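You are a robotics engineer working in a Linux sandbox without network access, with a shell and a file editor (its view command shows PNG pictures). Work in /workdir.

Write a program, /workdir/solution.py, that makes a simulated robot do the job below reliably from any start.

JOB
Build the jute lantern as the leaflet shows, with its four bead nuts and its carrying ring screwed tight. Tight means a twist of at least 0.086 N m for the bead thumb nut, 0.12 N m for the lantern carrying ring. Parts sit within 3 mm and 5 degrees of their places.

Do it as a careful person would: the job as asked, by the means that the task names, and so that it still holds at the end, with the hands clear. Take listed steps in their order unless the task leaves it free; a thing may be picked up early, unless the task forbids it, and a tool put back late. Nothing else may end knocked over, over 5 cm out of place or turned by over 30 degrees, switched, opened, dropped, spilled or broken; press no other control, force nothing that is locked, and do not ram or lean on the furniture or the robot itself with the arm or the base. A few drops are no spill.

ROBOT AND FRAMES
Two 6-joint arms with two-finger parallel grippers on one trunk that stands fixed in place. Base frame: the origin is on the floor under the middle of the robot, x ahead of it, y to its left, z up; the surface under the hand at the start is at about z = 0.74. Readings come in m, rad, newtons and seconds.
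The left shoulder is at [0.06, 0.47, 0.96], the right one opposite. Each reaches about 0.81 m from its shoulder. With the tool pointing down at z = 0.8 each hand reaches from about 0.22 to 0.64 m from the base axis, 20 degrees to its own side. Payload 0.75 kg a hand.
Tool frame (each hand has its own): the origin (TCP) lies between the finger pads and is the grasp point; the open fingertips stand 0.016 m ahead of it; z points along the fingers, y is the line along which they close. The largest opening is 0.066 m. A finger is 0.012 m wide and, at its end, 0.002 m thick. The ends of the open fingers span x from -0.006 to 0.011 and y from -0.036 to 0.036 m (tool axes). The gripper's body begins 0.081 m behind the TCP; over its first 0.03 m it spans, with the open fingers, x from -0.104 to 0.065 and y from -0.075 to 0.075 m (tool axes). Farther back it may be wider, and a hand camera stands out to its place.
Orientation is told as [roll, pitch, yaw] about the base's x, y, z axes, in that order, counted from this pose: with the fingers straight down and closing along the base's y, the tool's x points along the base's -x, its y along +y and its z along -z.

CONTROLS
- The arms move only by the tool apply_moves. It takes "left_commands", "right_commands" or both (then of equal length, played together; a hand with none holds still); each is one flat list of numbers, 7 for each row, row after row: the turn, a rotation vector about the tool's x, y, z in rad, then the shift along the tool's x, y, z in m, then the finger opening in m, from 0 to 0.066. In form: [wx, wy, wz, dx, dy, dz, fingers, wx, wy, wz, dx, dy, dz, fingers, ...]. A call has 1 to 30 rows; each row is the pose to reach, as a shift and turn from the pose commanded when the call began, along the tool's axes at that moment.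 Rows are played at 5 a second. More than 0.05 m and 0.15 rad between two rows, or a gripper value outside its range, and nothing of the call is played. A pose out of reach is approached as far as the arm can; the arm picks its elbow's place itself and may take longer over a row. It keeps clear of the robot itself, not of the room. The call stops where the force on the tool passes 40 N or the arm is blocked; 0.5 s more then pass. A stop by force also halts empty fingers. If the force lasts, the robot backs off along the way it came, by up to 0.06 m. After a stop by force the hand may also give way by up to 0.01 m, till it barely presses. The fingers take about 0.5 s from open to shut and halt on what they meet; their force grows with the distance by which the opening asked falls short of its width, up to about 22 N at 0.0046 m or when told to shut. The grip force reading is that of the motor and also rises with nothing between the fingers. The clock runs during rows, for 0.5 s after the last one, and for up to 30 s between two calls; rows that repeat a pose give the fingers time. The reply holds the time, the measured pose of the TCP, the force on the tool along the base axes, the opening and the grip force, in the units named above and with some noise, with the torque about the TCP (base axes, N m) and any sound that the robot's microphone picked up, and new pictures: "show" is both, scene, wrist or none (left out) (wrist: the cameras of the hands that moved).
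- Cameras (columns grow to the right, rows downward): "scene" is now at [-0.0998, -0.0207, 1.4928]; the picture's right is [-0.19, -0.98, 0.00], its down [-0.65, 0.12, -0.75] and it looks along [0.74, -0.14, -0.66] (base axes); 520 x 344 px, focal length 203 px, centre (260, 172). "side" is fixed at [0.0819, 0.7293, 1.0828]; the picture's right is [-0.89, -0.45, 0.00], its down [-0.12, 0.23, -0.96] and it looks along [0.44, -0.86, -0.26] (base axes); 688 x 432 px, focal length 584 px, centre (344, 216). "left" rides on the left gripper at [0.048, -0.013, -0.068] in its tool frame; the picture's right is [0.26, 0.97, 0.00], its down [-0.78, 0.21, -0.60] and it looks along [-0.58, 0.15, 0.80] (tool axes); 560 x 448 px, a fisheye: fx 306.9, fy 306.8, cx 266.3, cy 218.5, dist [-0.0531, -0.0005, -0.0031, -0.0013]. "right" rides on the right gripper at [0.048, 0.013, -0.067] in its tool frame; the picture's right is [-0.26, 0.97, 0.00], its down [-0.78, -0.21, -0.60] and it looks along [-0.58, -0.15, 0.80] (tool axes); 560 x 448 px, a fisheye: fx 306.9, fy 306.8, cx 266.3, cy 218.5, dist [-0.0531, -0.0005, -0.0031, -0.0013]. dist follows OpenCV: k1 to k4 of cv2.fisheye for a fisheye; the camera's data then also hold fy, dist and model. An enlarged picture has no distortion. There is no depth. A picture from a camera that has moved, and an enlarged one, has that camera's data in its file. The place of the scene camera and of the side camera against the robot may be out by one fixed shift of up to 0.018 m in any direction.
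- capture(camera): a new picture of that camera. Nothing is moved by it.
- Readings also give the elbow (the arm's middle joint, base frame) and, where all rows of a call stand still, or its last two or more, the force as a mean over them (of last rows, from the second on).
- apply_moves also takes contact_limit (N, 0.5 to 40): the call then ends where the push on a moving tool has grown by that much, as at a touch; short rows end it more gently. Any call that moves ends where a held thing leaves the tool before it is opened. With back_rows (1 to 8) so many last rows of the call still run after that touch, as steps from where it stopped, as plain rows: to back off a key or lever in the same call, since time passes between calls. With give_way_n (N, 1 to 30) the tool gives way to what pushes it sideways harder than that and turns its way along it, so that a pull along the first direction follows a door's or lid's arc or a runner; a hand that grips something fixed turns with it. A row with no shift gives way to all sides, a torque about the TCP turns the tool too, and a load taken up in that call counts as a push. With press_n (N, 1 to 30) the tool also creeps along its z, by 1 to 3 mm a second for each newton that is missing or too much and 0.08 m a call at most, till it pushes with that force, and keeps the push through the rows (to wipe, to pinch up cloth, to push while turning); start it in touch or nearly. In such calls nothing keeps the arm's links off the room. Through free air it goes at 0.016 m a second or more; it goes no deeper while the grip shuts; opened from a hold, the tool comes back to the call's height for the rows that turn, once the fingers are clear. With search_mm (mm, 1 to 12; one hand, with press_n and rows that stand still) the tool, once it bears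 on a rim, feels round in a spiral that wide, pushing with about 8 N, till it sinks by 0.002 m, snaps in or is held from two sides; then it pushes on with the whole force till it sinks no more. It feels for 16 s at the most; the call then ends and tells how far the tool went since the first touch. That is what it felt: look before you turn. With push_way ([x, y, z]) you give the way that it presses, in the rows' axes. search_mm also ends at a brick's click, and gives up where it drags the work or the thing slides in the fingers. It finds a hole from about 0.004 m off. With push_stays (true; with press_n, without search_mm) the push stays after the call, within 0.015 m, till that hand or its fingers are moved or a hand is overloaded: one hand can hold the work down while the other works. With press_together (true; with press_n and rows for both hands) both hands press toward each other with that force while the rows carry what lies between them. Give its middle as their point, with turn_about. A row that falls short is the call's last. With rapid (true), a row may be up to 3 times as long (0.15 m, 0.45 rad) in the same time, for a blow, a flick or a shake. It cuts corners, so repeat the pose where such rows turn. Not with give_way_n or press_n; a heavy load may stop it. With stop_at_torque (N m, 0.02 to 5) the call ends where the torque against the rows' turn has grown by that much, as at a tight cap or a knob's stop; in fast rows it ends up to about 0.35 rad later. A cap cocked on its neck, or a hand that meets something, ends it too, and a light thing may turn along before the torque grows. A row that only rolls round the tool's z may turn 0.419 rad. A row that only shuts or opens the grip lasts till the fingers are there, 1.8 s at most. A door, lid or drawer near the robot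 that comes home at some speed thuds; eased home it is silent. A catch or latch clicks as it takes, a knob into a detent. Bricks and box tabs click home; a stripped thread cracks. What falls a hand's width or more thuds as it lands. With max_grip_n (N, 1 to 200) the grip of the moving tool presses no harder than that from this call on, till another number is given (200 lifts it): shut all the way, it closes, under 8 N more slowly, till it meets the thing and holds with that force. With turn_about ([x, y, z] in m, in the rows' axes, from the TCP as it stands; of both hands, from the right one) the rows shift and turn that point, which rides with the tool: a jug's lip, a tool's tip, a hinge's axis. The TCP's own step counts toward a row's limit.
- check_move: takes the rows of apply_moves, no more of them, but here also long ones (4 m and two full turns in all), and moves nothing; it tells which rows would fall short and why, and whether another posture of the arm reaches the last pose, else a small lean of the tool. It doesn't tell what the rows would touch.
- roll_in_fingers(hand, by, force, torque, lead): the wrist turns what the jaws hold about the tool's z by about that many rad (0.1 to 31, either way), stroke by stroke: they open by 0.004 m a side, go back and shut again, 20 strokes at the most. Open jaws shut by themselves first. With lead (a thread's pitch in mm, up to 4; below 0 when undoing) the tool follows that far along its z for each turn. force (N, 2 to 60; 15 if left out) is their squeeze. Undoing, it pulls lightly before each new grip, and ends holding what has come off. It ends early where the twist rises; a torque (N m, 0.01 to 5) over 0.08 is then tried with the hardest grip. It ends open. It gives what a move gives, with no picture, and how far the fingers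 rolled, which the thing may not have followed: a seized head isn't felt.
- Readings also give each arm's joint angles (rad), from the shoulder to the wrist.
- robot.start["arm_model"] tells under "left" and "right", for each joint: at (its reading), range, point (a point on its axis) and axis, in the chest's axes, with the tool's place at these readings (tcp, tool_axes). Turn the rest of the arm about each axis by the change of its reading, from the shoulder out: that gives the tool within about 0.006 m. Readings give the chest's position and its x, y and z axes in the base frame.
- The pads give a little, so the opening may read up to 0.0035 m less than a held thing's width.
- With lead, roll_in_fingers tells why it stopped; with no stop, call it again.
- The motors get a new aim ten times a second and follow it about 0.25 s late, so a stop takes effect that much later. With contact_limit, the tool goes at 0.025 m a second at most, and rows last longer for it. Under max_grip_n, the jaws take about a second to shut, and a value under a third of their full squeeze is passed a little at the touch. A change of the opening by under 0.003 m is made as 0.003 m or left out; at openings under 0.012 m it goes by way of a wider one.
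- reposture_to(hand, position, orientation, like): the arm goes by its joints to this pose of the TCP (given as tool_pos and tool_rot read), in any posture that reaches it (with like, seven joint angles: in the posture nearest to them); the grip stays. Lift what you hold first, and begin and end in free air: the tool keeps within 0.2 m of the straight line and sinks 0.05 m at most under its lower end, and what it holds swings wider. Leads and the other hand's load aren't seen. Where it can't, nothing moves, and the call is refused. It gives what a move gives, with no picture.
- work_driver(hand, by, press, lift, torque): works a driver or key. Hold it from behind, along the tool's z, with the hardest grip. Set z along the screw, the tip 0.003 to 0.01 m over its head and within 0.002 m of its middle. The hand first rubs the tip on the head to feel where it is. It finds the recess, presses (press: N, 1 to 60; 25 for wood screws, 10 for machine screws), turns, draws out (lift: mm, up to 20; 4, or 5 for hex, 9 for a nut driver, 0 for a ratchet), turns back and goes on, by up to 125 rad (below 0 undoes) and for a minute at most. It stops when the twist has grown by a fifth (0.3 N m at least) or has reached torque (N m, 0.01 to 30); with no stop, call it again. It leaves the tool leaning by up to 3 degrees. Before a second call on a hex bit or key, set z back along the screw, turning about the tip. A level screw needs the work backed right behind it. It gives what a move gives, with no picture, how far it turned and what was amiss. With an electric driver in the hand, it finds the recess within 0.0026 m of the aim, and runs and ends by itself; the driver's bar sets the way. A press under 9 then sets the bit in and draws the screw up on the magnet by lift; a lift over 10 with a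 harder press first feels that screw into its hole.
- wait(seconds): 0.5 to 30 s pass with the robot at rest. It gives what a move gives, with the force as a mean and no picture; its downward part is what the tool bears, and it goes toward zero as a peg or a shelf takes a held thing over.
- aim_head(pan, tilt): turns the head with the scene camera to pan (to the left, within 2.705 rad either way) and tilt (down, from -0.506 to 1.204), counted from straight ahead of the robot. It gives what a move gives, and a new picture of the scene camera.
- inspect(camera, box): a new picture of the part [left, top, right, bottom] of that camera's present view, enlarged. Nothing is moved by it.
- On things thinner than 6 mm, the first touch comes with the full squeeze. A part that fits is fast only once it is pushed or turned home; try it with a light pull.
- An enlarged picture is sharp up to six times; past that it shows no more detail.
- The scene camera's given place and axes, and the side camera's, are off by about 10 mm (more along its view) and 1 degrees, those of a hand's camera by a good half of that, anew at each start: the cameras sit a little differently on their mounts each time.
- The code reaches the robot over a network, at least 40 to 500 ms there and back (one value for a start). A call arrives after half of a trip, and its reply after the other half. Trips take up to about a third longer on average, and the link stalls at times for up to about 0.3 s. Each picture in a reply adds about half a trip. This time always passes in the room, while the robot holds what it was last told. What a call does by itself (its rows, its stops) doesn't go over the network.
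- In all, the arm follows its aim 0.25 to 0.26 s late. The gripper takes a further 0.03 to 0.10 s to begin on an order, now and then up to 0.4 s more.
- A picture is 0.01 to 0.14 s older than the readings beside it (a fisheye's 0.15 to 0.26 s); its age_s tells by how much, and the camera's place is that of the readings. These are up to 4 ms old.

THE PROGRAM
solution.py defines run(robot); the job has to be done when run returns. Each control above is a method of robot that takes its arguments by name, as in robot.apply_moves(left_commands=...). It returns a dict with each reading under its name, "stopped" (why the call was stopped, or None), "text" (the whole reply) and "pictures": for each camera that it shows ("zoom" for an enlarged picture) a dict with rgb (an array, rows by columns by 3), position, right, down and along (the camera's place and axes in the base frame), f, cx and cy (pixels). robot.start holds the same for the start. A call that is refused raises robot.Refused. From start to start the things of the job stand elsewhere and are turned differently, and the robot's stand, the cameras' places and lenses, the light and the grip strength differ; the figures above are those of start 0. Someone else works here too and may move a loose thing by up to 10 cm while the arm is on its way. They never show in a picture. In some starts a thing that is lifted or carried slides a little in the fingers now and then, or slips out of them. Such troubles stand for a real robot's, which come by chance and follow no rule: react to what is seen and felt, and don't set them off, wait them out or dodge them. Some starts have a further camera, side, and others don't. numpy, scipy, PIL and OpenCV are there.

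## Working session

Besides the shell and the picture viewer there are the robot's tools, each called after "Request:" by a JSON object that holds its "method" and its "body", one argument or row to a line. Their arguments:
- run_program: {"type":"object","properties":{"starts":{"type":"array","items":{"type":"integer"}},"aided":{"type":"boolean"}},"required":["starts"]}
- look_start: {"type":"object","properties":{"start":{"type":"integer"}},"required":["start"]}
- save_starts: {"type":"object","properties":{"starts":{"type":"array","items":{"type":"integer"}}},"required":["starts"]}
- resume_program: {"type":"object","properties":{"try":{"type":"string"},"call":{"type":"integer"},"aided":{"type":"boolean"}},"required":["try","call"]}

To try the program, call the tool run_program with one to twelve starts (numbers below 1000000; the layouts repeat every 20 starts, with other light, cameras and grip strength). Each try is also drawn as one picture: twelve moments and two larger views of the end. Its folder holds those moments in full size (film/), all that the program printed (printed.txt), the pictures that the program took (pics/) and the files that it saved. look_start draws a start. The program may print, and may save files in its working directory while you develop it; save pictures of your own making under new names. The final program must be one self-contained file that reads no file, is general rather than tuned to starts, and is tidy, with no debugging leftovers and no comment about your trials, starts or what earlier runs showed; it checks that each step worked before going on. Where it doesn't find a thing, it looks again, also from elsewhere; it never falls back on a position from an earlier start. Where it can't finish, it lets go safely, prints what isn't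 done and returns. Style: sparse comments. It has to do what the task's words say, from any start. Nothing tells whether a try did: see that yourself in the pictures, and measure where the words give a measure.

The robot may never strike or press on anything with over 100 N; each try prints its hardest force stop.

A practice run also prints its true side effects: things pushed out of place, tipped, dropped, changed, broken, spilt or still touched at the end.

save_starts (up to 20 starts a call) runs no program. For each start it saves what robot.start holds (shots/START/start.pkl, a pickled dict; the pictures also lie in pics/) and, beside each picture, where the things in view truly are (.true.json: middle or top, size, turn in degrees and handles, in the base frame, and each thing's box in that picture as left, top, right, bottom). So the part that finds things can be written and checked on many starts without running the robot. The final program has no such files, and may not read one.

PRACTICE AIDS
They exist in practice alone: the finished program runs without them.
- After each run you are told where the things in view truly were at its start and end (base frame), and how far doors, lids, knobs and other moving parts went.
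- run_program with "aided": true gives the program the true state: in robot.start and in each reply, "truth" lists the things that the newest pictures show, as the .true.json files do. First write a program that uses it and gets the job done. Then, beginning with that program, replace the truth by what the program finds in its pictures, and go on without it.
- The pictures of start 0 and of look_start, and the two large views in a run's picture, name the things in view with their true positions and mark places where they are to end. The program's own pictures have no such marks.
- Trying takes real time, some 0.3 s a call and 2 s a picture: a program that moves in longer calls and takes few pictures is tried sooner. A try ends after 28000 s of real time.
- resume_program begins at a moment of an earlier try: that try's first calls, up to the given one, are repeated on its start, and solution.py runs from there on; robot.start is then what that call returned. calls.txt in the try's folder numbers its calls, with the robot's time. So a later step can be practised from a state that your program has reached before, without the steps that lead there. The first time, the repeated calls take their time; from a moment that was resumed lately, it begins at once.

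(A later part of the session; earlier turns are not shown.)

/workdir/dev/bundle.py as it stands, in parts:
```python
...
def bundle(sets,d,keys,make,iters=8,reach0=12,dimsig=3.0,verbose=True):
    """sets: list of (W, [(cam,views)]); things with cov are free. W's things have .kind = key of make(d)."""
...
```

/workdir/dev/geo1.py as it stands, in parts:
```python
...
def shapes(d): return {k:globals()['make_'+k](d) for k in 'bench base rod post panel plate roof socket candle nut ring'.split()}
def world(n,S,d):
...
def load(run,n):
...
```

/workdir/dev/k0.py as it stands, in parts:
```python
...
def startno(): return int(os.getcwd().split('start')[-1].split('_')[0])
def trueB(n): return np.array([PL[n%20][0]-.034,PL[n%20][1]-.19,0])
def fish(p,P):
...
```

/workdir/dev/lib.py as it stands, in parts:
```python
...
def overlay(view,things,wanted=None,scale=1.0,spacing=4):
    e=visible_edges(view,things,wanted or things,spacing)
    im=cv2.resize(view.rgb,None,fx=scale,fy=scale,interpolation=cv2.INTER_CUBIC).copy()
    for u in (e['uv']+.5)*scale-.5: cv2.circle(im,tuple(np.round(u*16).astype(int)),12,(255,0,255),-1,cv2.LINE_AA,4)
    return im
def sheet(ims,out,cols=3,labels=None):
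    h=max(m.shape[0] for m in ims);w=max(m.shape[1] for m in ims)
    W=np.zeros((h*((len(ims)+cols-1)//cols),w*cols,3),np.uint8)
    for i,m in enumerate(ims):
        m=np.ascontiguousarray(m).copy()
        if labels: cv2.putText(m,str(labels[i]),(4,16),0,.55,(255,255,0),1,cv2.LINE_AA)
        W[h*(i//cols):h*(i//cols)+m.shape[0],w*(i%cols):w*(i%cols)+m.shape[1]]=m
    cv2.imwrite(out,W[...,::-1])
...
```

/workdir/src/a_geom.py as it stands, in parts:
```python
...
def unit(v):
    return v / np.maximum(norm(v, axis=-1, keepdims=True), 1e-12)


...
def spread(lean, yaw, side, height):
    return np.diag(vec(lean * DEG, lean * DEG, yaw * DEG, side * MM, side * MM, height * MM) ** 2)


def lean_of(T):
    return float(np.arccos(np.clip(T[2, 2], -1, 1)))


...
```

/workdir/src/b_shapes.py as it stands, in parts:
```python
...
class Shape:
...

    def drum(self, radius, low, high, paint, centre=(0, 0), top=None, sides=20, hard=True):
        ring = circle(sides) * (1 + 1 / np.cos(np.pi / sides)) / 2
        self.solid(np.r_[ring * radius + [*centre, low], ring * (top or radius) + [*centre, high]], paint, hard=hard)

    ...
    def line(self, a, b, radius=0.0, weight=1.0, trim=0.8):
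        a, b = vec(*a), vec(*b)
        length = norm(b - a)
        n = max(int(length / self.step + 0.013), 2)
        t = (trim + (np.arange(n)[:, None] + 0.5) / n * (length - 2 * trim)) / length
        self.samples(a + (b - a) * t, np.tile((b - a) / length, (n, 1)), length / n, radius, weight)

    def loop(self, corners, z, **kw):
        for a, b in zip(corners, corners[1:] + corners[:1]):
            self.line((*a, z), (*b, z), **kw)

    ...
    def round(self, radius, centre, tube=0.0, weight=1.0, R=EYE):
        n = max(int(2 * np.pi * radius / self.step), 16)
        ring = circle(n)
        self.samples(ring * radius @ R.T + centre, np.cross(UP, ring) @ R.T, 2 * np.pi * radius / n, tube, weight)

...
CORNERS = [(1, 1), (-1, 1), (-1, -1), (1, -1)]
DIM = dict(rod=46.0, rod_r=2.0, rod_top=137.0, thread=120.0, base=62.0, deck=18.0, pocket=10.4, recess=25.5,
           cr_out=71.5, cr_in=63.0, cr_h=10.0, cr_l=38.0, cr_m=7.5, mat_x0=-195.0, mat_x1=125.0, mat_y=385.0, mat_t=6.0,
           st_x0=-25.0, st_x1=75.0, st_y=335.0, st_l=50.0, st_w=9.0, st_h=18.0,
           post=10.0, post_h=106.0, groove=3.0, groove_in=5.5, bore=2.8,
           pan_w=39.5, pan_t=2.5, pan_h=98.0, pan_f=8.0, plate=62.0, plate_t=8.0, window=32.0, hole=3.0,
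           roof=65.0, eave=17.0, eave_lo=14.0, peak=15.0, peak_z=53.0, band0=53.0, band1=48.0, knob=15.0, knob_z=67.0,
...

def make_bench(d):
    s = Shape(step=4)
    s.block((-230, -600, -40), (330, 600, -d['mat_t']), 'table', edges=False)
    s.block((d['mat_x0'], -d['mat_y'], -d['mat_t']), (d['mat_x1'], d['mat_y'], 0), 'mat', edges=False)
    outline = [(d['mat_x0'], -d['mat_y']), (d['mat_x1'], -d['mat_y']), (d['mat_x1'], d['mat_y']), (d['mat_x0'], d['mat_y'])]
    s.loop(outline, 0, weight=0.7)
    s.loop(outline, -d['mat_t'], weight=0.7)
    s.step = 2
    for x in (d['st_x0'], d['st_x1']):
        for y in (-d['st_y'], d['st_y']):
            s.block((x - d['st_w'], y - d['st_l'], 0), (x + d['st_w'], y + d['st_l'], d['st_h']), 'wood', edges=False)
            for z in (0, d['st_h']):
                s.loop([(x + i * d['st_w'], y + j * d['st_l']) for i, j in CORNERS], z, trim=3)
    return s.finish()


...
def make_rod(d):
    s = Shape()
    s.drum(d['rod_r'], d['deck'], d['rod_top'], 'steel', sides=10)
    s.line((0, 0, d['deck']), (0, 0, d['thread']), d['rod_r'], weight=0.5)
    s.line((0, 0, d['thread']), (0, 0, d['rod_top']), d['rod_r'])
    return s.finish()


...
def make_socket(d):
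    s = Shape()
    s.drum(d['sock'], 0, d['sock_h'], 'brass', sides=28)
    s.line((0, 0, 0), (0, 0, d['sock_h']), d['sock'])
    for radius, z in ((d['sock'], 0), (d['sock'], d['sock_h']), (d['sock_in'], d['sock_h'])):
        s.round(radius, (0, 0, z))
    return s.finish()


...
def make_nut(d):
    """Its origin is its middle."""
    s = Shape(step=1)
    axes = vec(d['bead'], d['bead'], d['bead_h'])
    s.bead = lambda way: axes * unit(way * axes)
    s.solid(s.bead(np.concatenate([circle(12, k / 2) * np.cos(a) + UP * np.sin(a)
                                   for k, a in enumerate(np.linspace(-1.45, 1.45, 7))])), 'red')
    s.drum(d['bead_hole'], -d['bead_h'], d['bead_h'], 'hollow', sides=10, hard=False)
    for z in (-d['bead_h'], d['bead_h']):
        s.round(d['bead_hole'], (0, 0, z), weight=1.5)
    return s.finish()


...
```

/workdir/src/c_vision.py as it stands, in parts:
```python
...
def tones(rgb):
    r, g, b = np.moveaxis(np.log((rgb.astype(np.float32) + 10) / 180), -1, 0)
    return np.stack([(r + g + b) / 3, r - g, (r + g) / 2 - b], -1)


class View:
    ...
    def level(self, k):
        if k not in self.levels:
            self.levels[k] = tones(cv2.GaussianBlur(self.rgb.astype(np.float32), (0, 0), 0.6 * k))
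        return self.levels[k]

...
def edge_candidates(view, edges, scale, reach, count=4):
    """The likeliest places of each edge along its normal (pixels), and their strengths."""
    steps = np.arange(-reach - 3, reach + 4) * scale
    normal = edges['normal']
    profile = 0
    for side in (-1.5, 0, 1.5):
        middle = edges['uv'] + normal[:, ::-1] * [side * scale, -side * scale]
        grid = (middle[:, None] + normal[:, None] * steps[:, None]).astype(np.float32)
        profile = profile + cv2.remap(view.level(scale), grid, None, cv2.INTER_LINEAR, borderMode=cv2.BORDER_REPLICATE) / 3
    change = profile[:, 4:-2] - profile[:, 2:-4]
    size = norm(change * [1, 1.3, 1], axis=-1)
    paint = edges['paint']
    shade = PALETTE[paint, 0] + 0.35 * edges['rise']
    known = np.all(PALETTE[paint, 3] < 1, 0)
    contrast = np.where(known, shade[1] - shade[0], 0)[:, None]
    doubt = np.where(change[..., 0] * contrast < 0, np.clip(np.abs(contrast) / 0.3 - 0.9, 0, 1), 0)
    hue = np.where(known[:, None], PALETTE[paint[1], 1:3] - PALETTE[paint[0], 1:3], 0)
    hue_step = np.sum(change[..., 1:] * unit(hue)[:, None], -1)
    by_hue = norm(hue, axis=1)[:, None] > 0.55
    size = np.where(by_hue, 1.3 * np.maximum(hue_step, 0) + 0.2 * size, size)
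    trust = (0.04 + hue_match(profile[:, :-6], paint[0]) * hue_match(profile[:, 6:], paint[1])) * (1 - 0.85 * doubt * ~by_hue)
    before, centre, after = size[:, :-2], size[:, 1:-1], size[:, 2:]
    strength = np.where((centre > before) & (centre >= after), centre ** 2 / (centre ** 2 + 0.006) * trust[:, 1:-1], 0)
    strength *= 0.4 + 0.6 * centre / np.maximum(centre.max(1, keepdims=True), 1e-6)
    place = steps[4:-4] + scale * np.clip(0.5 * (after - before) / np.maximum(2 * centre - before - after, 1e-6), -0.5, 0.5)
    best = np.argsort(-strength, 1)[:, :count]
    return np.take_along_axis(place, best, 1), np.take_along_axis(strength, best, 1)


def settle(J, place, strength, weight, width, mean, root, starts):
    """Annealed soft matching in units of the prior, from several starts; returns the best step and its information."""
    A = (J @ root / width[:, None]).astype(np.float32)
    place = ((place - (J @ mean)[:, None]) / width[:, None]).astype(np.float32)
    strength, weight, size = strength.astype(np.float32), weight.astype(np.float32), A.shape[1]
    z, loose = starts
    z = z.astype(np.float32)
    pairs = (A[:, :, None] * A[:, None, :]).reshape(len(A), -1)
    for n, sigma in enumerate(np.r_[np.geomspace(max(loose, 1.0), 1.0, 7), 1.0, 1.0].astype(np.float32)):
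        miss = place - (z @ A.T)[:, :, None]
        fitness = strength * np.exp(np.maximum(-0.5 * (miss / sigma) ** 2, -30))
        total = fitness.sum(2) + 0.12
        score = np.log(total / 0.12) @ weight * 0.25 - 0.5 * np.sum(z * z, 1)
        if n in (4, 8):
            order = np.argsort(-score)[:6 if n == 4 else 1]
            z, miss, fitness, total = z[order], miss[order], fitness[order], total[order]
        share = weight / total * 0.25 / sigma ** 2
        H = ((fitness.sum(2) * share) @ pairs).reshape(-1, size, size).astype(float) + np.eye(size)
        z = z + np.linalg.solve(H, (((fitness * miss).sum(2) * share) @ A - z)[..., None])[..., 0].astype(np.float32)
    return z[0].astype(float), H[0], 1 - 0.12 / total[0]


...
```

View /tmp/a.png

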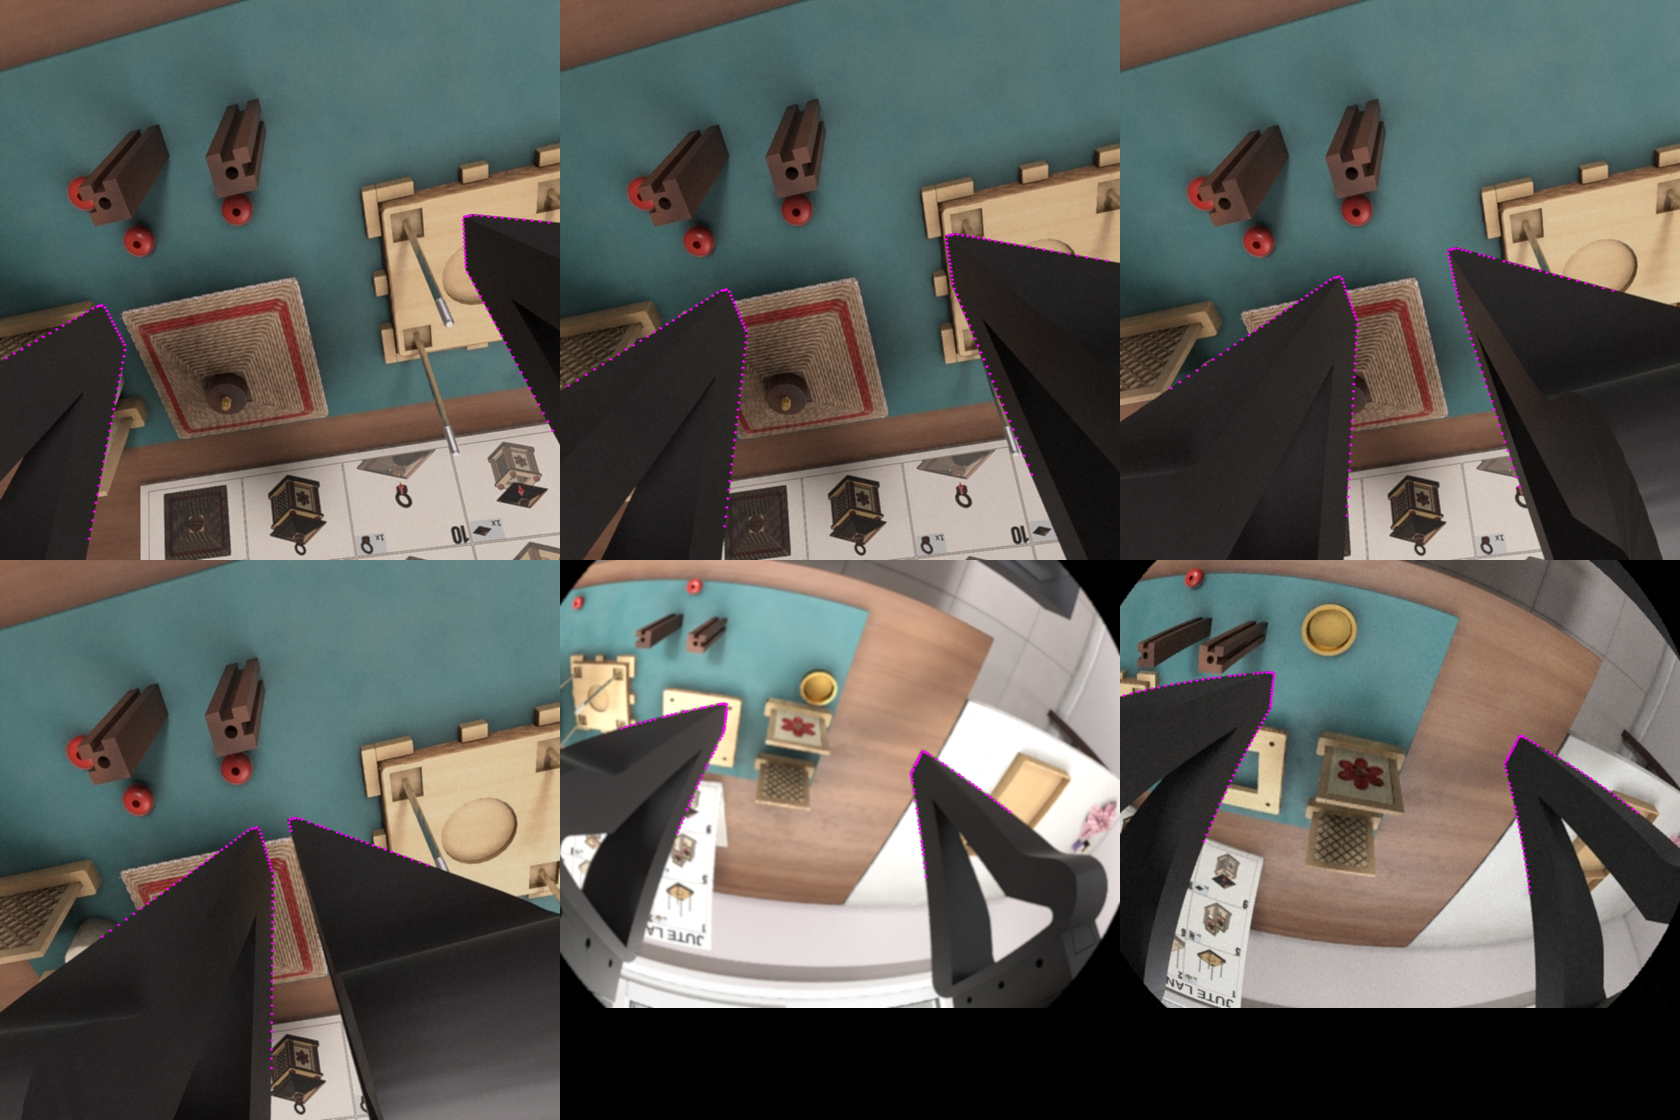

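```bash
cd /workdir; python - <<'E'
import re
s=open('src/b_shapes.py').read()
a=s.index("DIM = dict("); b=s.index("def make_bench")
s=s[:a]+'''DIM = dict(rod=46.0, rod_r=2.4, rod_top=140.0, thread=122.0, base=62.0, deck=17.2, pocket=10.3, recess=25.6,
           cr_out=72.1, cr_in=63.1, cr_h=9.1, cr_l=38.8, cr_m=8.15, mat_x0=-190.7, mat_x1=128.2, mat_y=388.8, mat_t=9.0,
           st_x0=-21.0, st_x1=79.0, st_y=335.0, st_l=48.3, st_w=11.25, st_h=16.0,
           post=10.0, post_h=106.0, groove=3.0, groove_in=5.7, bore=2.9,
           pan_w=39.5, pan_t=2.5, pan_h=98.0, pan_f=8.8, plate=61.9, plate_t=8.1, window=31.7, hole=3.0,
           roof=65.3, eave=30.7, eave_lo=26.3, peak=13.5, peak_z=55.1, band0=55.5, band1=49.0, knob=14.7, knob_z=67.3,
           stud=2.85, stud_z=77.0, plug=31.0,
           sock=25.0, sock_in=20.0, sock_h=18.0, sock_floor=3.0, wax=19.1, wax_h=39.0,
           bead=10.3, bead_h=7.5, bead_n=2.6, bead_hole=2.4, ring=15.0, ring_t=4.0, ring_z=30.0, hub=11.0, hub_h=13.0)


'''+s[b:]
s=s.replace("    s.loop(outline, -d['mat_t'], weight=0.7)\n","")
s=s.replace("""    s.line((0, 0, d['thread']), (0, 0, d['rod_top']), d['rod_r'])
""","""    s.line((0, 0, d['thread']), (0, 0, d['rod_top']), d['rod_r'])
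    s.round(1.5, (0, 0, d['rod_top']))
""")
s=s.replace("""    axes = vec(d['bead'], d['bead'], d['bead_h'])
    s.bead = lambda way: axes * unit(way * axes)
""","""    axes, power = vec(d['bead'], d['bead_h']), d['bead_n'] / (d['bead_n'] - 1)

    def farthest(ways):
        scaled = np.c_[norm(ways[:, :2], axis=1), np.abs(ways[:, 2])] * axes
        r, z = (axes * (scaled / norm(scaled, power, axis=1, keepdims=True)) ** (power - 1)).T
        return np.c_[unit(ways[:, :2]) * r[:, None], z * np.sign(ways[:, 2])]

    s.bead = farthest
""")
s=s.replace("""    s.drum(d['sock'], 0, d['sock_h'], 'brass', sides=28)
""","""    s.drum(d['sock'], 0, d['sock_h'], 'brass', sides=28, side='steel')
""").replace("top=None, sides=20, hard=True):","top=None, sides=20, hard=True, side=None):").replace("[*centre, high]], paint, hard=hard)","[*centre, high]], paint, side, hard)")
open('src/b_shapes.py','w').write(s)
E
cat > dev/geo3.py <<'E'
__name__='x'
exec(open('/workdir/dev/geo1.py').read()); exec(open('/workdir/dev/bundle.py').read())
d=dict(DIM); S=shapes(d); sets=[]
for run,n in (('006_start30',30),('006_start38',38)):
    W=world(n,S,d); G=load(run,n); Q=[]
    for cam,views in G:
        r=fit(views[:1],W,[cam],starts=48,rounds=5); cam.cov=cam.cov*9+spread(.1,.1,.5,.5); r=fit(views,W,[cam],starts=8)
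        Q.append(sum(a*b for a,b in r.values())/sum(b for a,b in r.values())); cam.cov=spread(1,1,5,5)
        for v in views: v.levels={}
    print(np.array(Q)); sets.append((W,G))
keys=[k for k in d if k not in('thread','plug','sock_floor','ring','ring_t','ring_z','hub','hub_h','post_h','stud_z','mat_t','rod')]
d=bundle(sets,d,keys,shapes,iters=6,reach0=16,dimsig=1.5)
pickle.dump((d,[[b.T for b in W] for W,G in sets],[[c.T for c,v in G] for W,G in sets]),open('/workdir/dev/geo3.pkl','wb'))
for W,G in sets:
    print([(b.name,(b.p/MM).round(1).tolist(),round(lean_of(b.T)/DEG,1)) for b in W if b.cov is not None])
W,G=sets[0]; Z=[v[1] for c,v in G[1:] if len(v)>1]
sheet([overlay(Z[i],W,spacing=8) for i in(1,3,4,6,9,12)],'/tmp/a.png',3)
E
time python dev/geo3.py
```

```text
[0.58 0.51 0.4  0.65 0.58 0.56 0.46 0.47 0.54 0.51 0.49 0.67 0.55 0.61 0.51 0.55 0.57 0.68 0.58 0.37 0.63 0.65 0.54 0.54 0.7  0.57 0.52 0.54 0.48 0.66 0.6  0.65 0.5  0.53 0.53 0.6  0.55 0.52 0.66
 0.53 0.51 0.51 0.67 0.51 0.53 0.49 0.5  0.57 0.59 0.7  0.6  0.52 0.54 0.53 0.64 0.64 0.63 0.56 0.58 0.58]
[0.61 0.63 0.63 0.63 0.55 0.58 0.65 0.55 0.57 0.59 0.57 0.61 0.57 0.53 0.66 0.6  0.57 0.64 0.68 0.65 0.66 0.61 0.48 0.65 0.65 0.66 0.51 0.43 0.4  0.68 0.65 0.63 0.66 0.5  0.52 0.5  0.51 0.54 0.63
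 0.6  0.53 0.68 0.67 0.68 0.49 0.64 0.57 0.67 0.58 0.55 0.7  0.61 0.67 0.64 0.63 0.59 0.62 0.56 0.55]
0 145009 0.574
1 144652 0.584
2 145236 0.592
3 146312 0.598
4 146352 0.6
5 146465 0.599
rod_r 2.33(0.01); rod_top 140.29(0.24); base 61.89(0.02); deck 17.65(0.05); pocket 10.20(0.02); recess 25.60(0.03); cr_out 72.13(0.03); cr_in 62.99(0.04); cr_h 9.54(0.06); cr_l 38.70(0.06); cr_m 8.12(0.04); mat_x0 -190.14(0.05); mat_x1 128.71(0.07); mat_y 389.76(0.09); st_x0 -20.31(0.05); st_x1 80.10(0.07); st_y 335.45(0.08); st_l 48.26(0.04); st_w 11.61(0.03); st_h 16.14(0.06); post 9.72(0.01); groove 2.78(0.02); groove_in 5.95(0.07); bore 2.36(0.05); pan_w 39.54(0.03); pan_t 2.62(0.01); pan_h 97.66(0.35); pan_f 8.79(0.03); plate 62.28(0.03); plate_t 8.82(0.08); window 31.03(0.04); hole 2.36(0.09); roof 66.90(0.03); eave 28.08(0.07); eave_lo 28.02(0.07); peak 18.13(0.45); peak_z 56.08(0.20); band0 55.27(0.03); band1 49.19(0.03); knob 14.91(0.06); knob_z 66.57(0.16); stud 3.10(0.16); sock 25.12(0.02); sock_in 19.44(1.39); sock_h 16.83(0.07); wax 19.02(0.02); wax_h 38.73(0.09); bead 10.41(0.04); bead_h 5.98(0.19); bead_n 5.14(0.48); bead_hole 1.74(0.10)
[('candle', [39.7, -310.4, 0.0], 0.0), ('nut', [-173.0, 141.2, 8.1], 0.0), ('nut', [-112.5, -252.0, 8.0], 0.0), ('nut', [-79.1, -155.0, 7.8], 0.0), ('nut', [-72.2, -229.1, 7.9], 0.0), ('socket', [-151.2, 357.8, 0.0], 0.0), ('post', [-130.3, -200.2, -0.0], 0.0), ('post', [-130.3, -135.2, 0.0], 0.0), ('post', [-130.3, 135.2, -0.0], 0.0), ('post', [-130.3, 199.9, 0.0], 0.0), ('roof', [35.0, -190.5, 0.0], 0.0), ('plate', [35.0, 189.9, 7.1], 0.0), ('panel', [-20.5, -335.2, 1.9], 0.2), ('panel', [79.4, 335.4, 2.3], 0.4), ('panel', [-20.1, 335.2, 1.9], 0.3), ('panel', [79.8, -335.5, 1.9], 0.2)]
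[('candle', [35.8, -338.4, 0.0], 0.0), ('nut', [-181.1, 25.2, 7.7], 0.0), ('nut', [-174.2, -301.1, 8.1], 0.0), ('nut', [-143.2, 30.2, 7.8], 0.0), ('nut', [-78.2, -206.3, 7.9], 0.0), ('socket', [-92.4, 379.2, 0.0], 0.0), ('post', [-130.1, -200.2, 0.0], 0.0), ('post', [-130.2, -135.3, 0.0], 0.0), ('post', [-130.2, 135.1, -0.0], 0.0), ('post', [-130.3, 200.0, -0.0], 0.0), ('roof', [35.2, -190.3, -0.0], 0.0), ('plate', [34.9, 190.0, 6.9], 0.0), ('panel', [-20.3, -335.0, 2.1], 0.2), ('panel', [79.7, 335.4, 2.0], 0.3), ('panel', [-20.2, 335.2, 1.9], 0.1), ('panel', [79.8, -335.2, 1.9], 0.0)]
real	2m29.717s
user	2m21.386s
sys	0m1.973s
```

View /tmp/a.png

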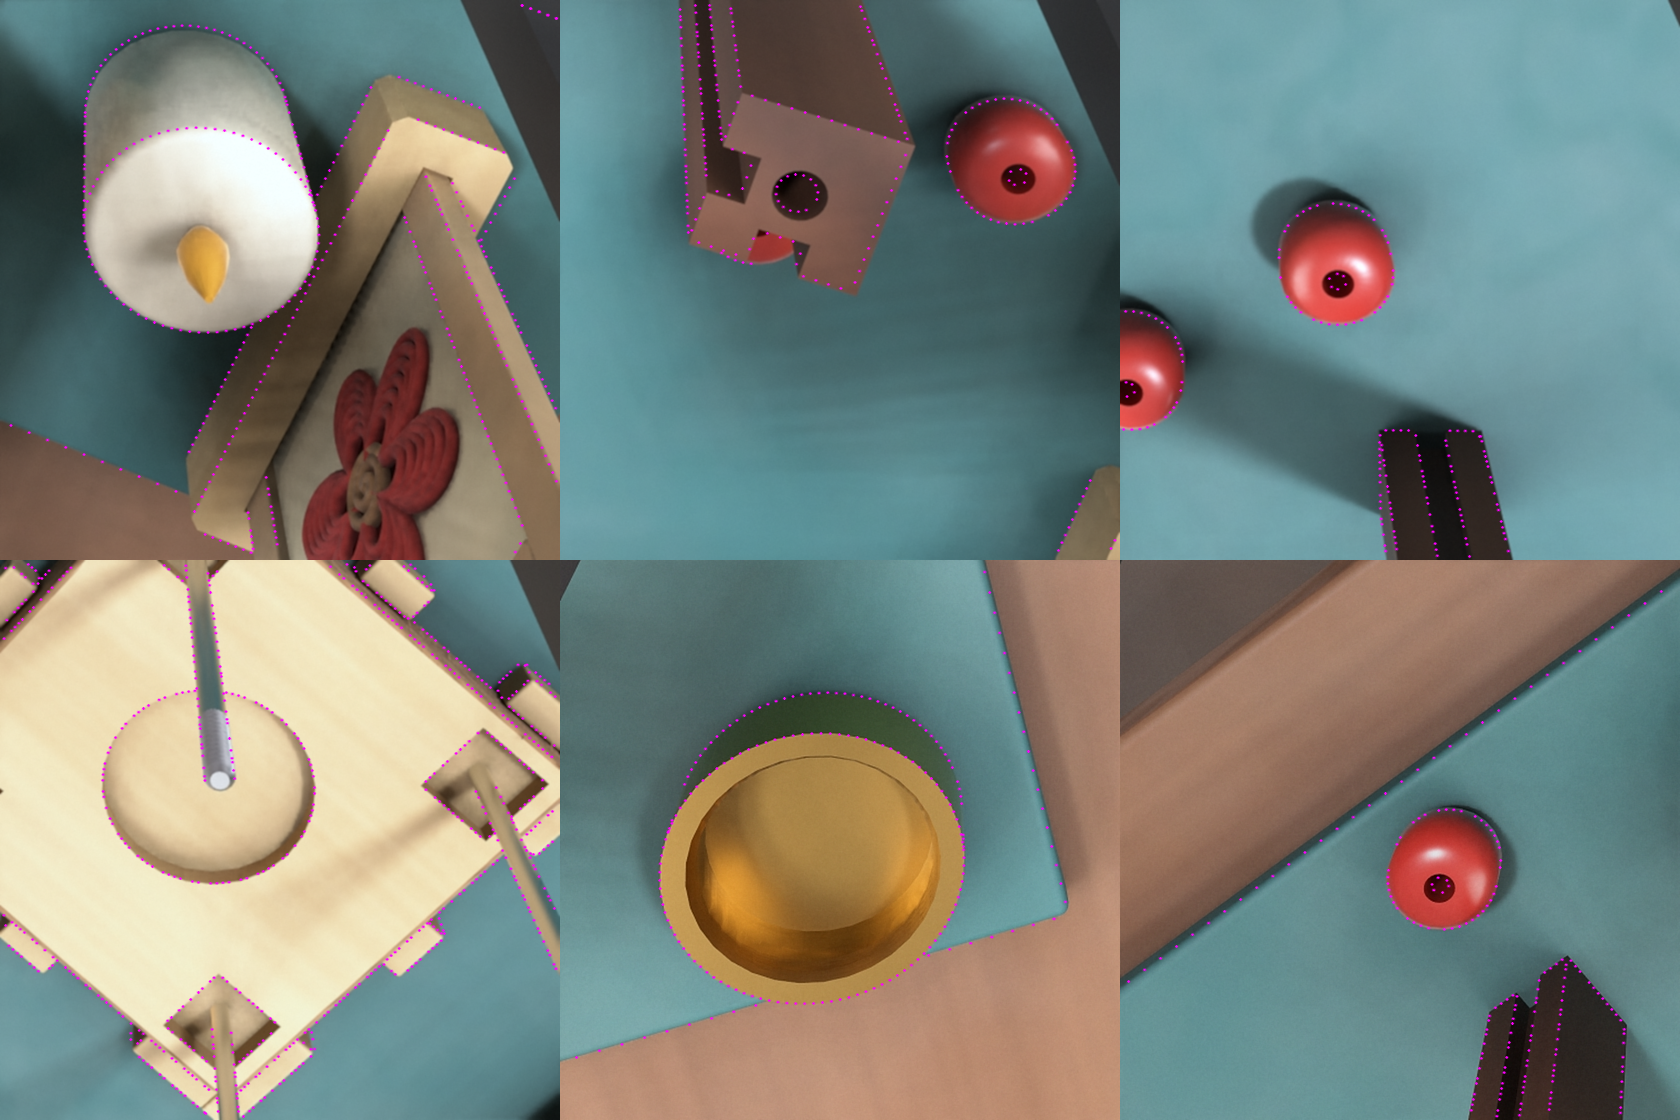

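```bash
cd /workdir; sed -i 's/PL\[n%20\]\[0\]-.034,/PL[n%20][0]-.035,/' dev/lib.py dev/k0.py; python - <<'E'
s=open('src/c_vision.py').read()
s=s.replace("self.levels[k] = tones(cv2.GaussianBlur(self.rgb.astype(np.float32), (0, 0), 0.6 * k))","self.levels = {k: cv2.GaussianBlur(self.rgb.astype(np.float32), (0, 0), 0.6 * k)}")
s=s.replace("""    profile = 0
""","""    colour = 0
""").replace("profile = profile + cv2.remap","colour = colour + cv2.remap").replace("""    change = profile[:, 4:-2] - profile[:, 2:-4]
""","""    profile = tones(colour)
    change = profile[:, 4:-2] - profile[:, 2:-4]
""")
a=s.index("    place = steps[4:-4] + scale"); b=s.index("def settle(")
s=s[:a]+'''    best = np.argsort(-strength, 1)[:, :count]
    rows = np.arange(len(best))[:, None]
    slope = colour[:, 2:] - colour[:, :-2]
    way = slope[rows, best + 3] / (colour[rows, best + 4] + 10) ** 2
    way = np.where(by_hue[..., None], (hue @ vec([1, -1, 0], [0.5, 0.5, -1]))[:, None] / (colour[rows, best + 4] + 10), way)
    near = np.sum(slope[rows[..., None], best[..., None] + np.arange(1, 6)] * way[:, :, None], -1)
    top = 1 + near[..., 1:4].argmax(-1)
    before, centre, after = (np.take_along_axis(near, top[..., None] + k, -1)[..., 0] for k in (-1, 0, 1))
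    place = steps[best + 2 + top] + scale * np.clip(0.5 * (after - before) / np.maximum(2 * centre - before - after, 1e-9), -0.5, 0.5)
    return place, strength[rows, best]


'''+s[b:]
open('src/c_vision.py','w').write(s)
s=open('src/b_shapes.py').read()
for a,b in [("deck=17.2","deck=18.0"),("cr_out=72.1, cr_in=63.1, cr_h=9.1","cr_out=72.0, cr_in=63.0, cr_h=10.0"),("mat_x0=-190.7, mat_x1=128.2, mat_y=388.8","mat_x0=-190.0, mat_x1=129.0, mat_y=389.5"),("st_x0=-21.0, st_x1=79.0","st_x0=-20.0, st_x1=80.0"),("plate=61.9, plate_t=8.1","plate=62.0, plate_t=8.0"),("bead_n=2.6","bead_n=3.2"),("sock_in=20.0","sock_in=20.8")]:
    assert a in s; s=s.replace(a,b)
s=s.replace("""    s.line((0, 0, 0), (0, 0, d['sock_h']), d['sock'])
""","""    s.drum(d['sock_in'], 1, d['sock_h'] + 0.02, 'steel', sides=28, hard=False)
    s.line((0, 0, 0), (0, 0, d['sock_h']), d['sock'])
""").replace("""    s.round(1.5, (0, 0, d['rod_top']))
""","""    s.round(2.0, (0, 0, d['rod_top'] - 0.5))
""")
open('src/b_shapes.py','w').write(s)
s=open('dev/geo3.py').read()
a=s.index("    for cam,views in G:"); b=s.index("keys=")
s=s[:a]+'''    for (cam,views),T in zip(G,pickle.load(open('/workdir/dev/geo3.pkl','rb'))[2][len(sets)]): cam.T=T; cam.cov=spread(1,1,5,5)
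    sets.append((W,G))
'''+s[b:]
s=s.replace("iters=6,reach0=16","iters=5,reach0=9").replace("'mat_t','rod')","'mat_t','rod','sock_h','bead_h')").replace("open('/workdir/dev/geo3.pkl','wb')","open('/workdir/dev/geo4.pkl','wb')")
open('dev/geo4.py','w').write(s)
E
time python dev/geo4.py
```

```text
0 146828 0.597
1 147365 0.603
2 148572 0.607
3 149047 0.607
4 149045 0.607
rod_r 2.34(0.01); rod_top 140.67(0.12); base 61.63(0.02); deck 17.95(0.05); pocket 10.31(0.02); recess 25.62(0.03); cr_out 71.82(0.03); cr_in 63.02(0.04); cr_h 9.70(0.06); cr_l 38.96(0.05); cr_m 7.91(0.05); mat_x0 -189.87(0.05); mat_x1 128.96(0.07); mat_y 389.65(0.09); st_x0 -20.05(0.05); st_x1 80.07(0.07); st_y 335.28(0.08); st_l 48.09(0.04); st_w 11.18(0.03); st_h 16.04(0.05); post 9.95(0.01); groove 2.98(0.02); groove_in 5.67(0.06); bore 2.75(0.05); pan_w 39.51(0.03); pan_t 2.50(0.01); pan_h 97.90(0.35); pan_f 8.75(0.03); plate 61.84(0.03); plate_t 8.12(0.08); window 31.53(0.04); hole 2.81(0.08); roof 66.09(0.03); eave 28.78(0.07); eave_lo 28.22(0.07); peak 19.47(0.43); peak_z 55.70(0.18); band0 55.40(0.03); band1 48.90(0.03); knob 14.99(0.06); knob_z 67.07(0.15); stud 2.92(0.16); sock 24.94(0.02); sock_in 20.93(0.02); wax 18.93(0.02); wax_h 38.73(0.08); bead 10.44(0.04); bead_n 3.63(0.09); bead_hole 2.39(0.06)
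[('candle', [40.0, -310.3, 0.0], 0.0), ('nut', [-172.9, 141.2, 8.0], 0.0), ('nut', [-112.2, -252.0, 7.8], 0.0), ('nut', [-79.0, -154.9, 7.7], 0.0), ('nut', [-72.2, -229.1, 7.7], 0.0), ('socket', [-150.8, 357.2, 0.0], 0.0), ('post', [-130.1, -200.0, -0.0], 0.0), ('post', [-130.1, -134.9, 0.0], 0.0), ('post', [-129.9, 135.1, -0.0], 0.0), ('post', [-130.0, 199.9, 0.0], 0.0), ('roof', [35.1, -190.1, 0.0], 0.0), ('plate', [35.1, 189.8, 7.9], 0.0), ('panel', [-20.1, -335.2, 1.9], 0.1), ('panel', [79.8, 335.1, 2.4], 0.2), ('panel', [-19.9, 335.0, 1.9], 0.2), ('panel', [80.0, -335.4, 1.8], 0.2)]
[('candle', [36.0, -338.2, 0.0], 0.0), ('nut', [-181.1, 25.1, 7.7], 0.0), ('nut', [-174.0, -301.1, 8.0], 0.0), ('nut', [-143.1, 30.1, 7.7], 0.0), ('nut', [-78.0, -206.1, 7.7], 0.0), ('socket', [-92.1, 379.1, 0.0], 0.0), ('post', [-130.0, -200.2, 0.0], 0.0), ('post', [-130.1, -135.1, 0.0], 0.0), ('post', [-130.1, 135.0, 0.0], 0.0), ('post', [-130.1, 200.0, 0.0], 0.0), ('roof', [35.2, -190.2, -0.0], 0.0), ('plate', [35.0, 190.0, 7.8], 0.0), ('panel', [-20.1, -335.0, 2.0], 0.1), ('panel', [79.9, 335.3, 2.3], 0.1), ('panel', [-20.1, 335.2, 1.9], 0.1), ('panel', [80.0, -335.1, 1.7], 0.0)]
real	1m29.827s
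user	1m26.737s
sys	0m1.596s
```

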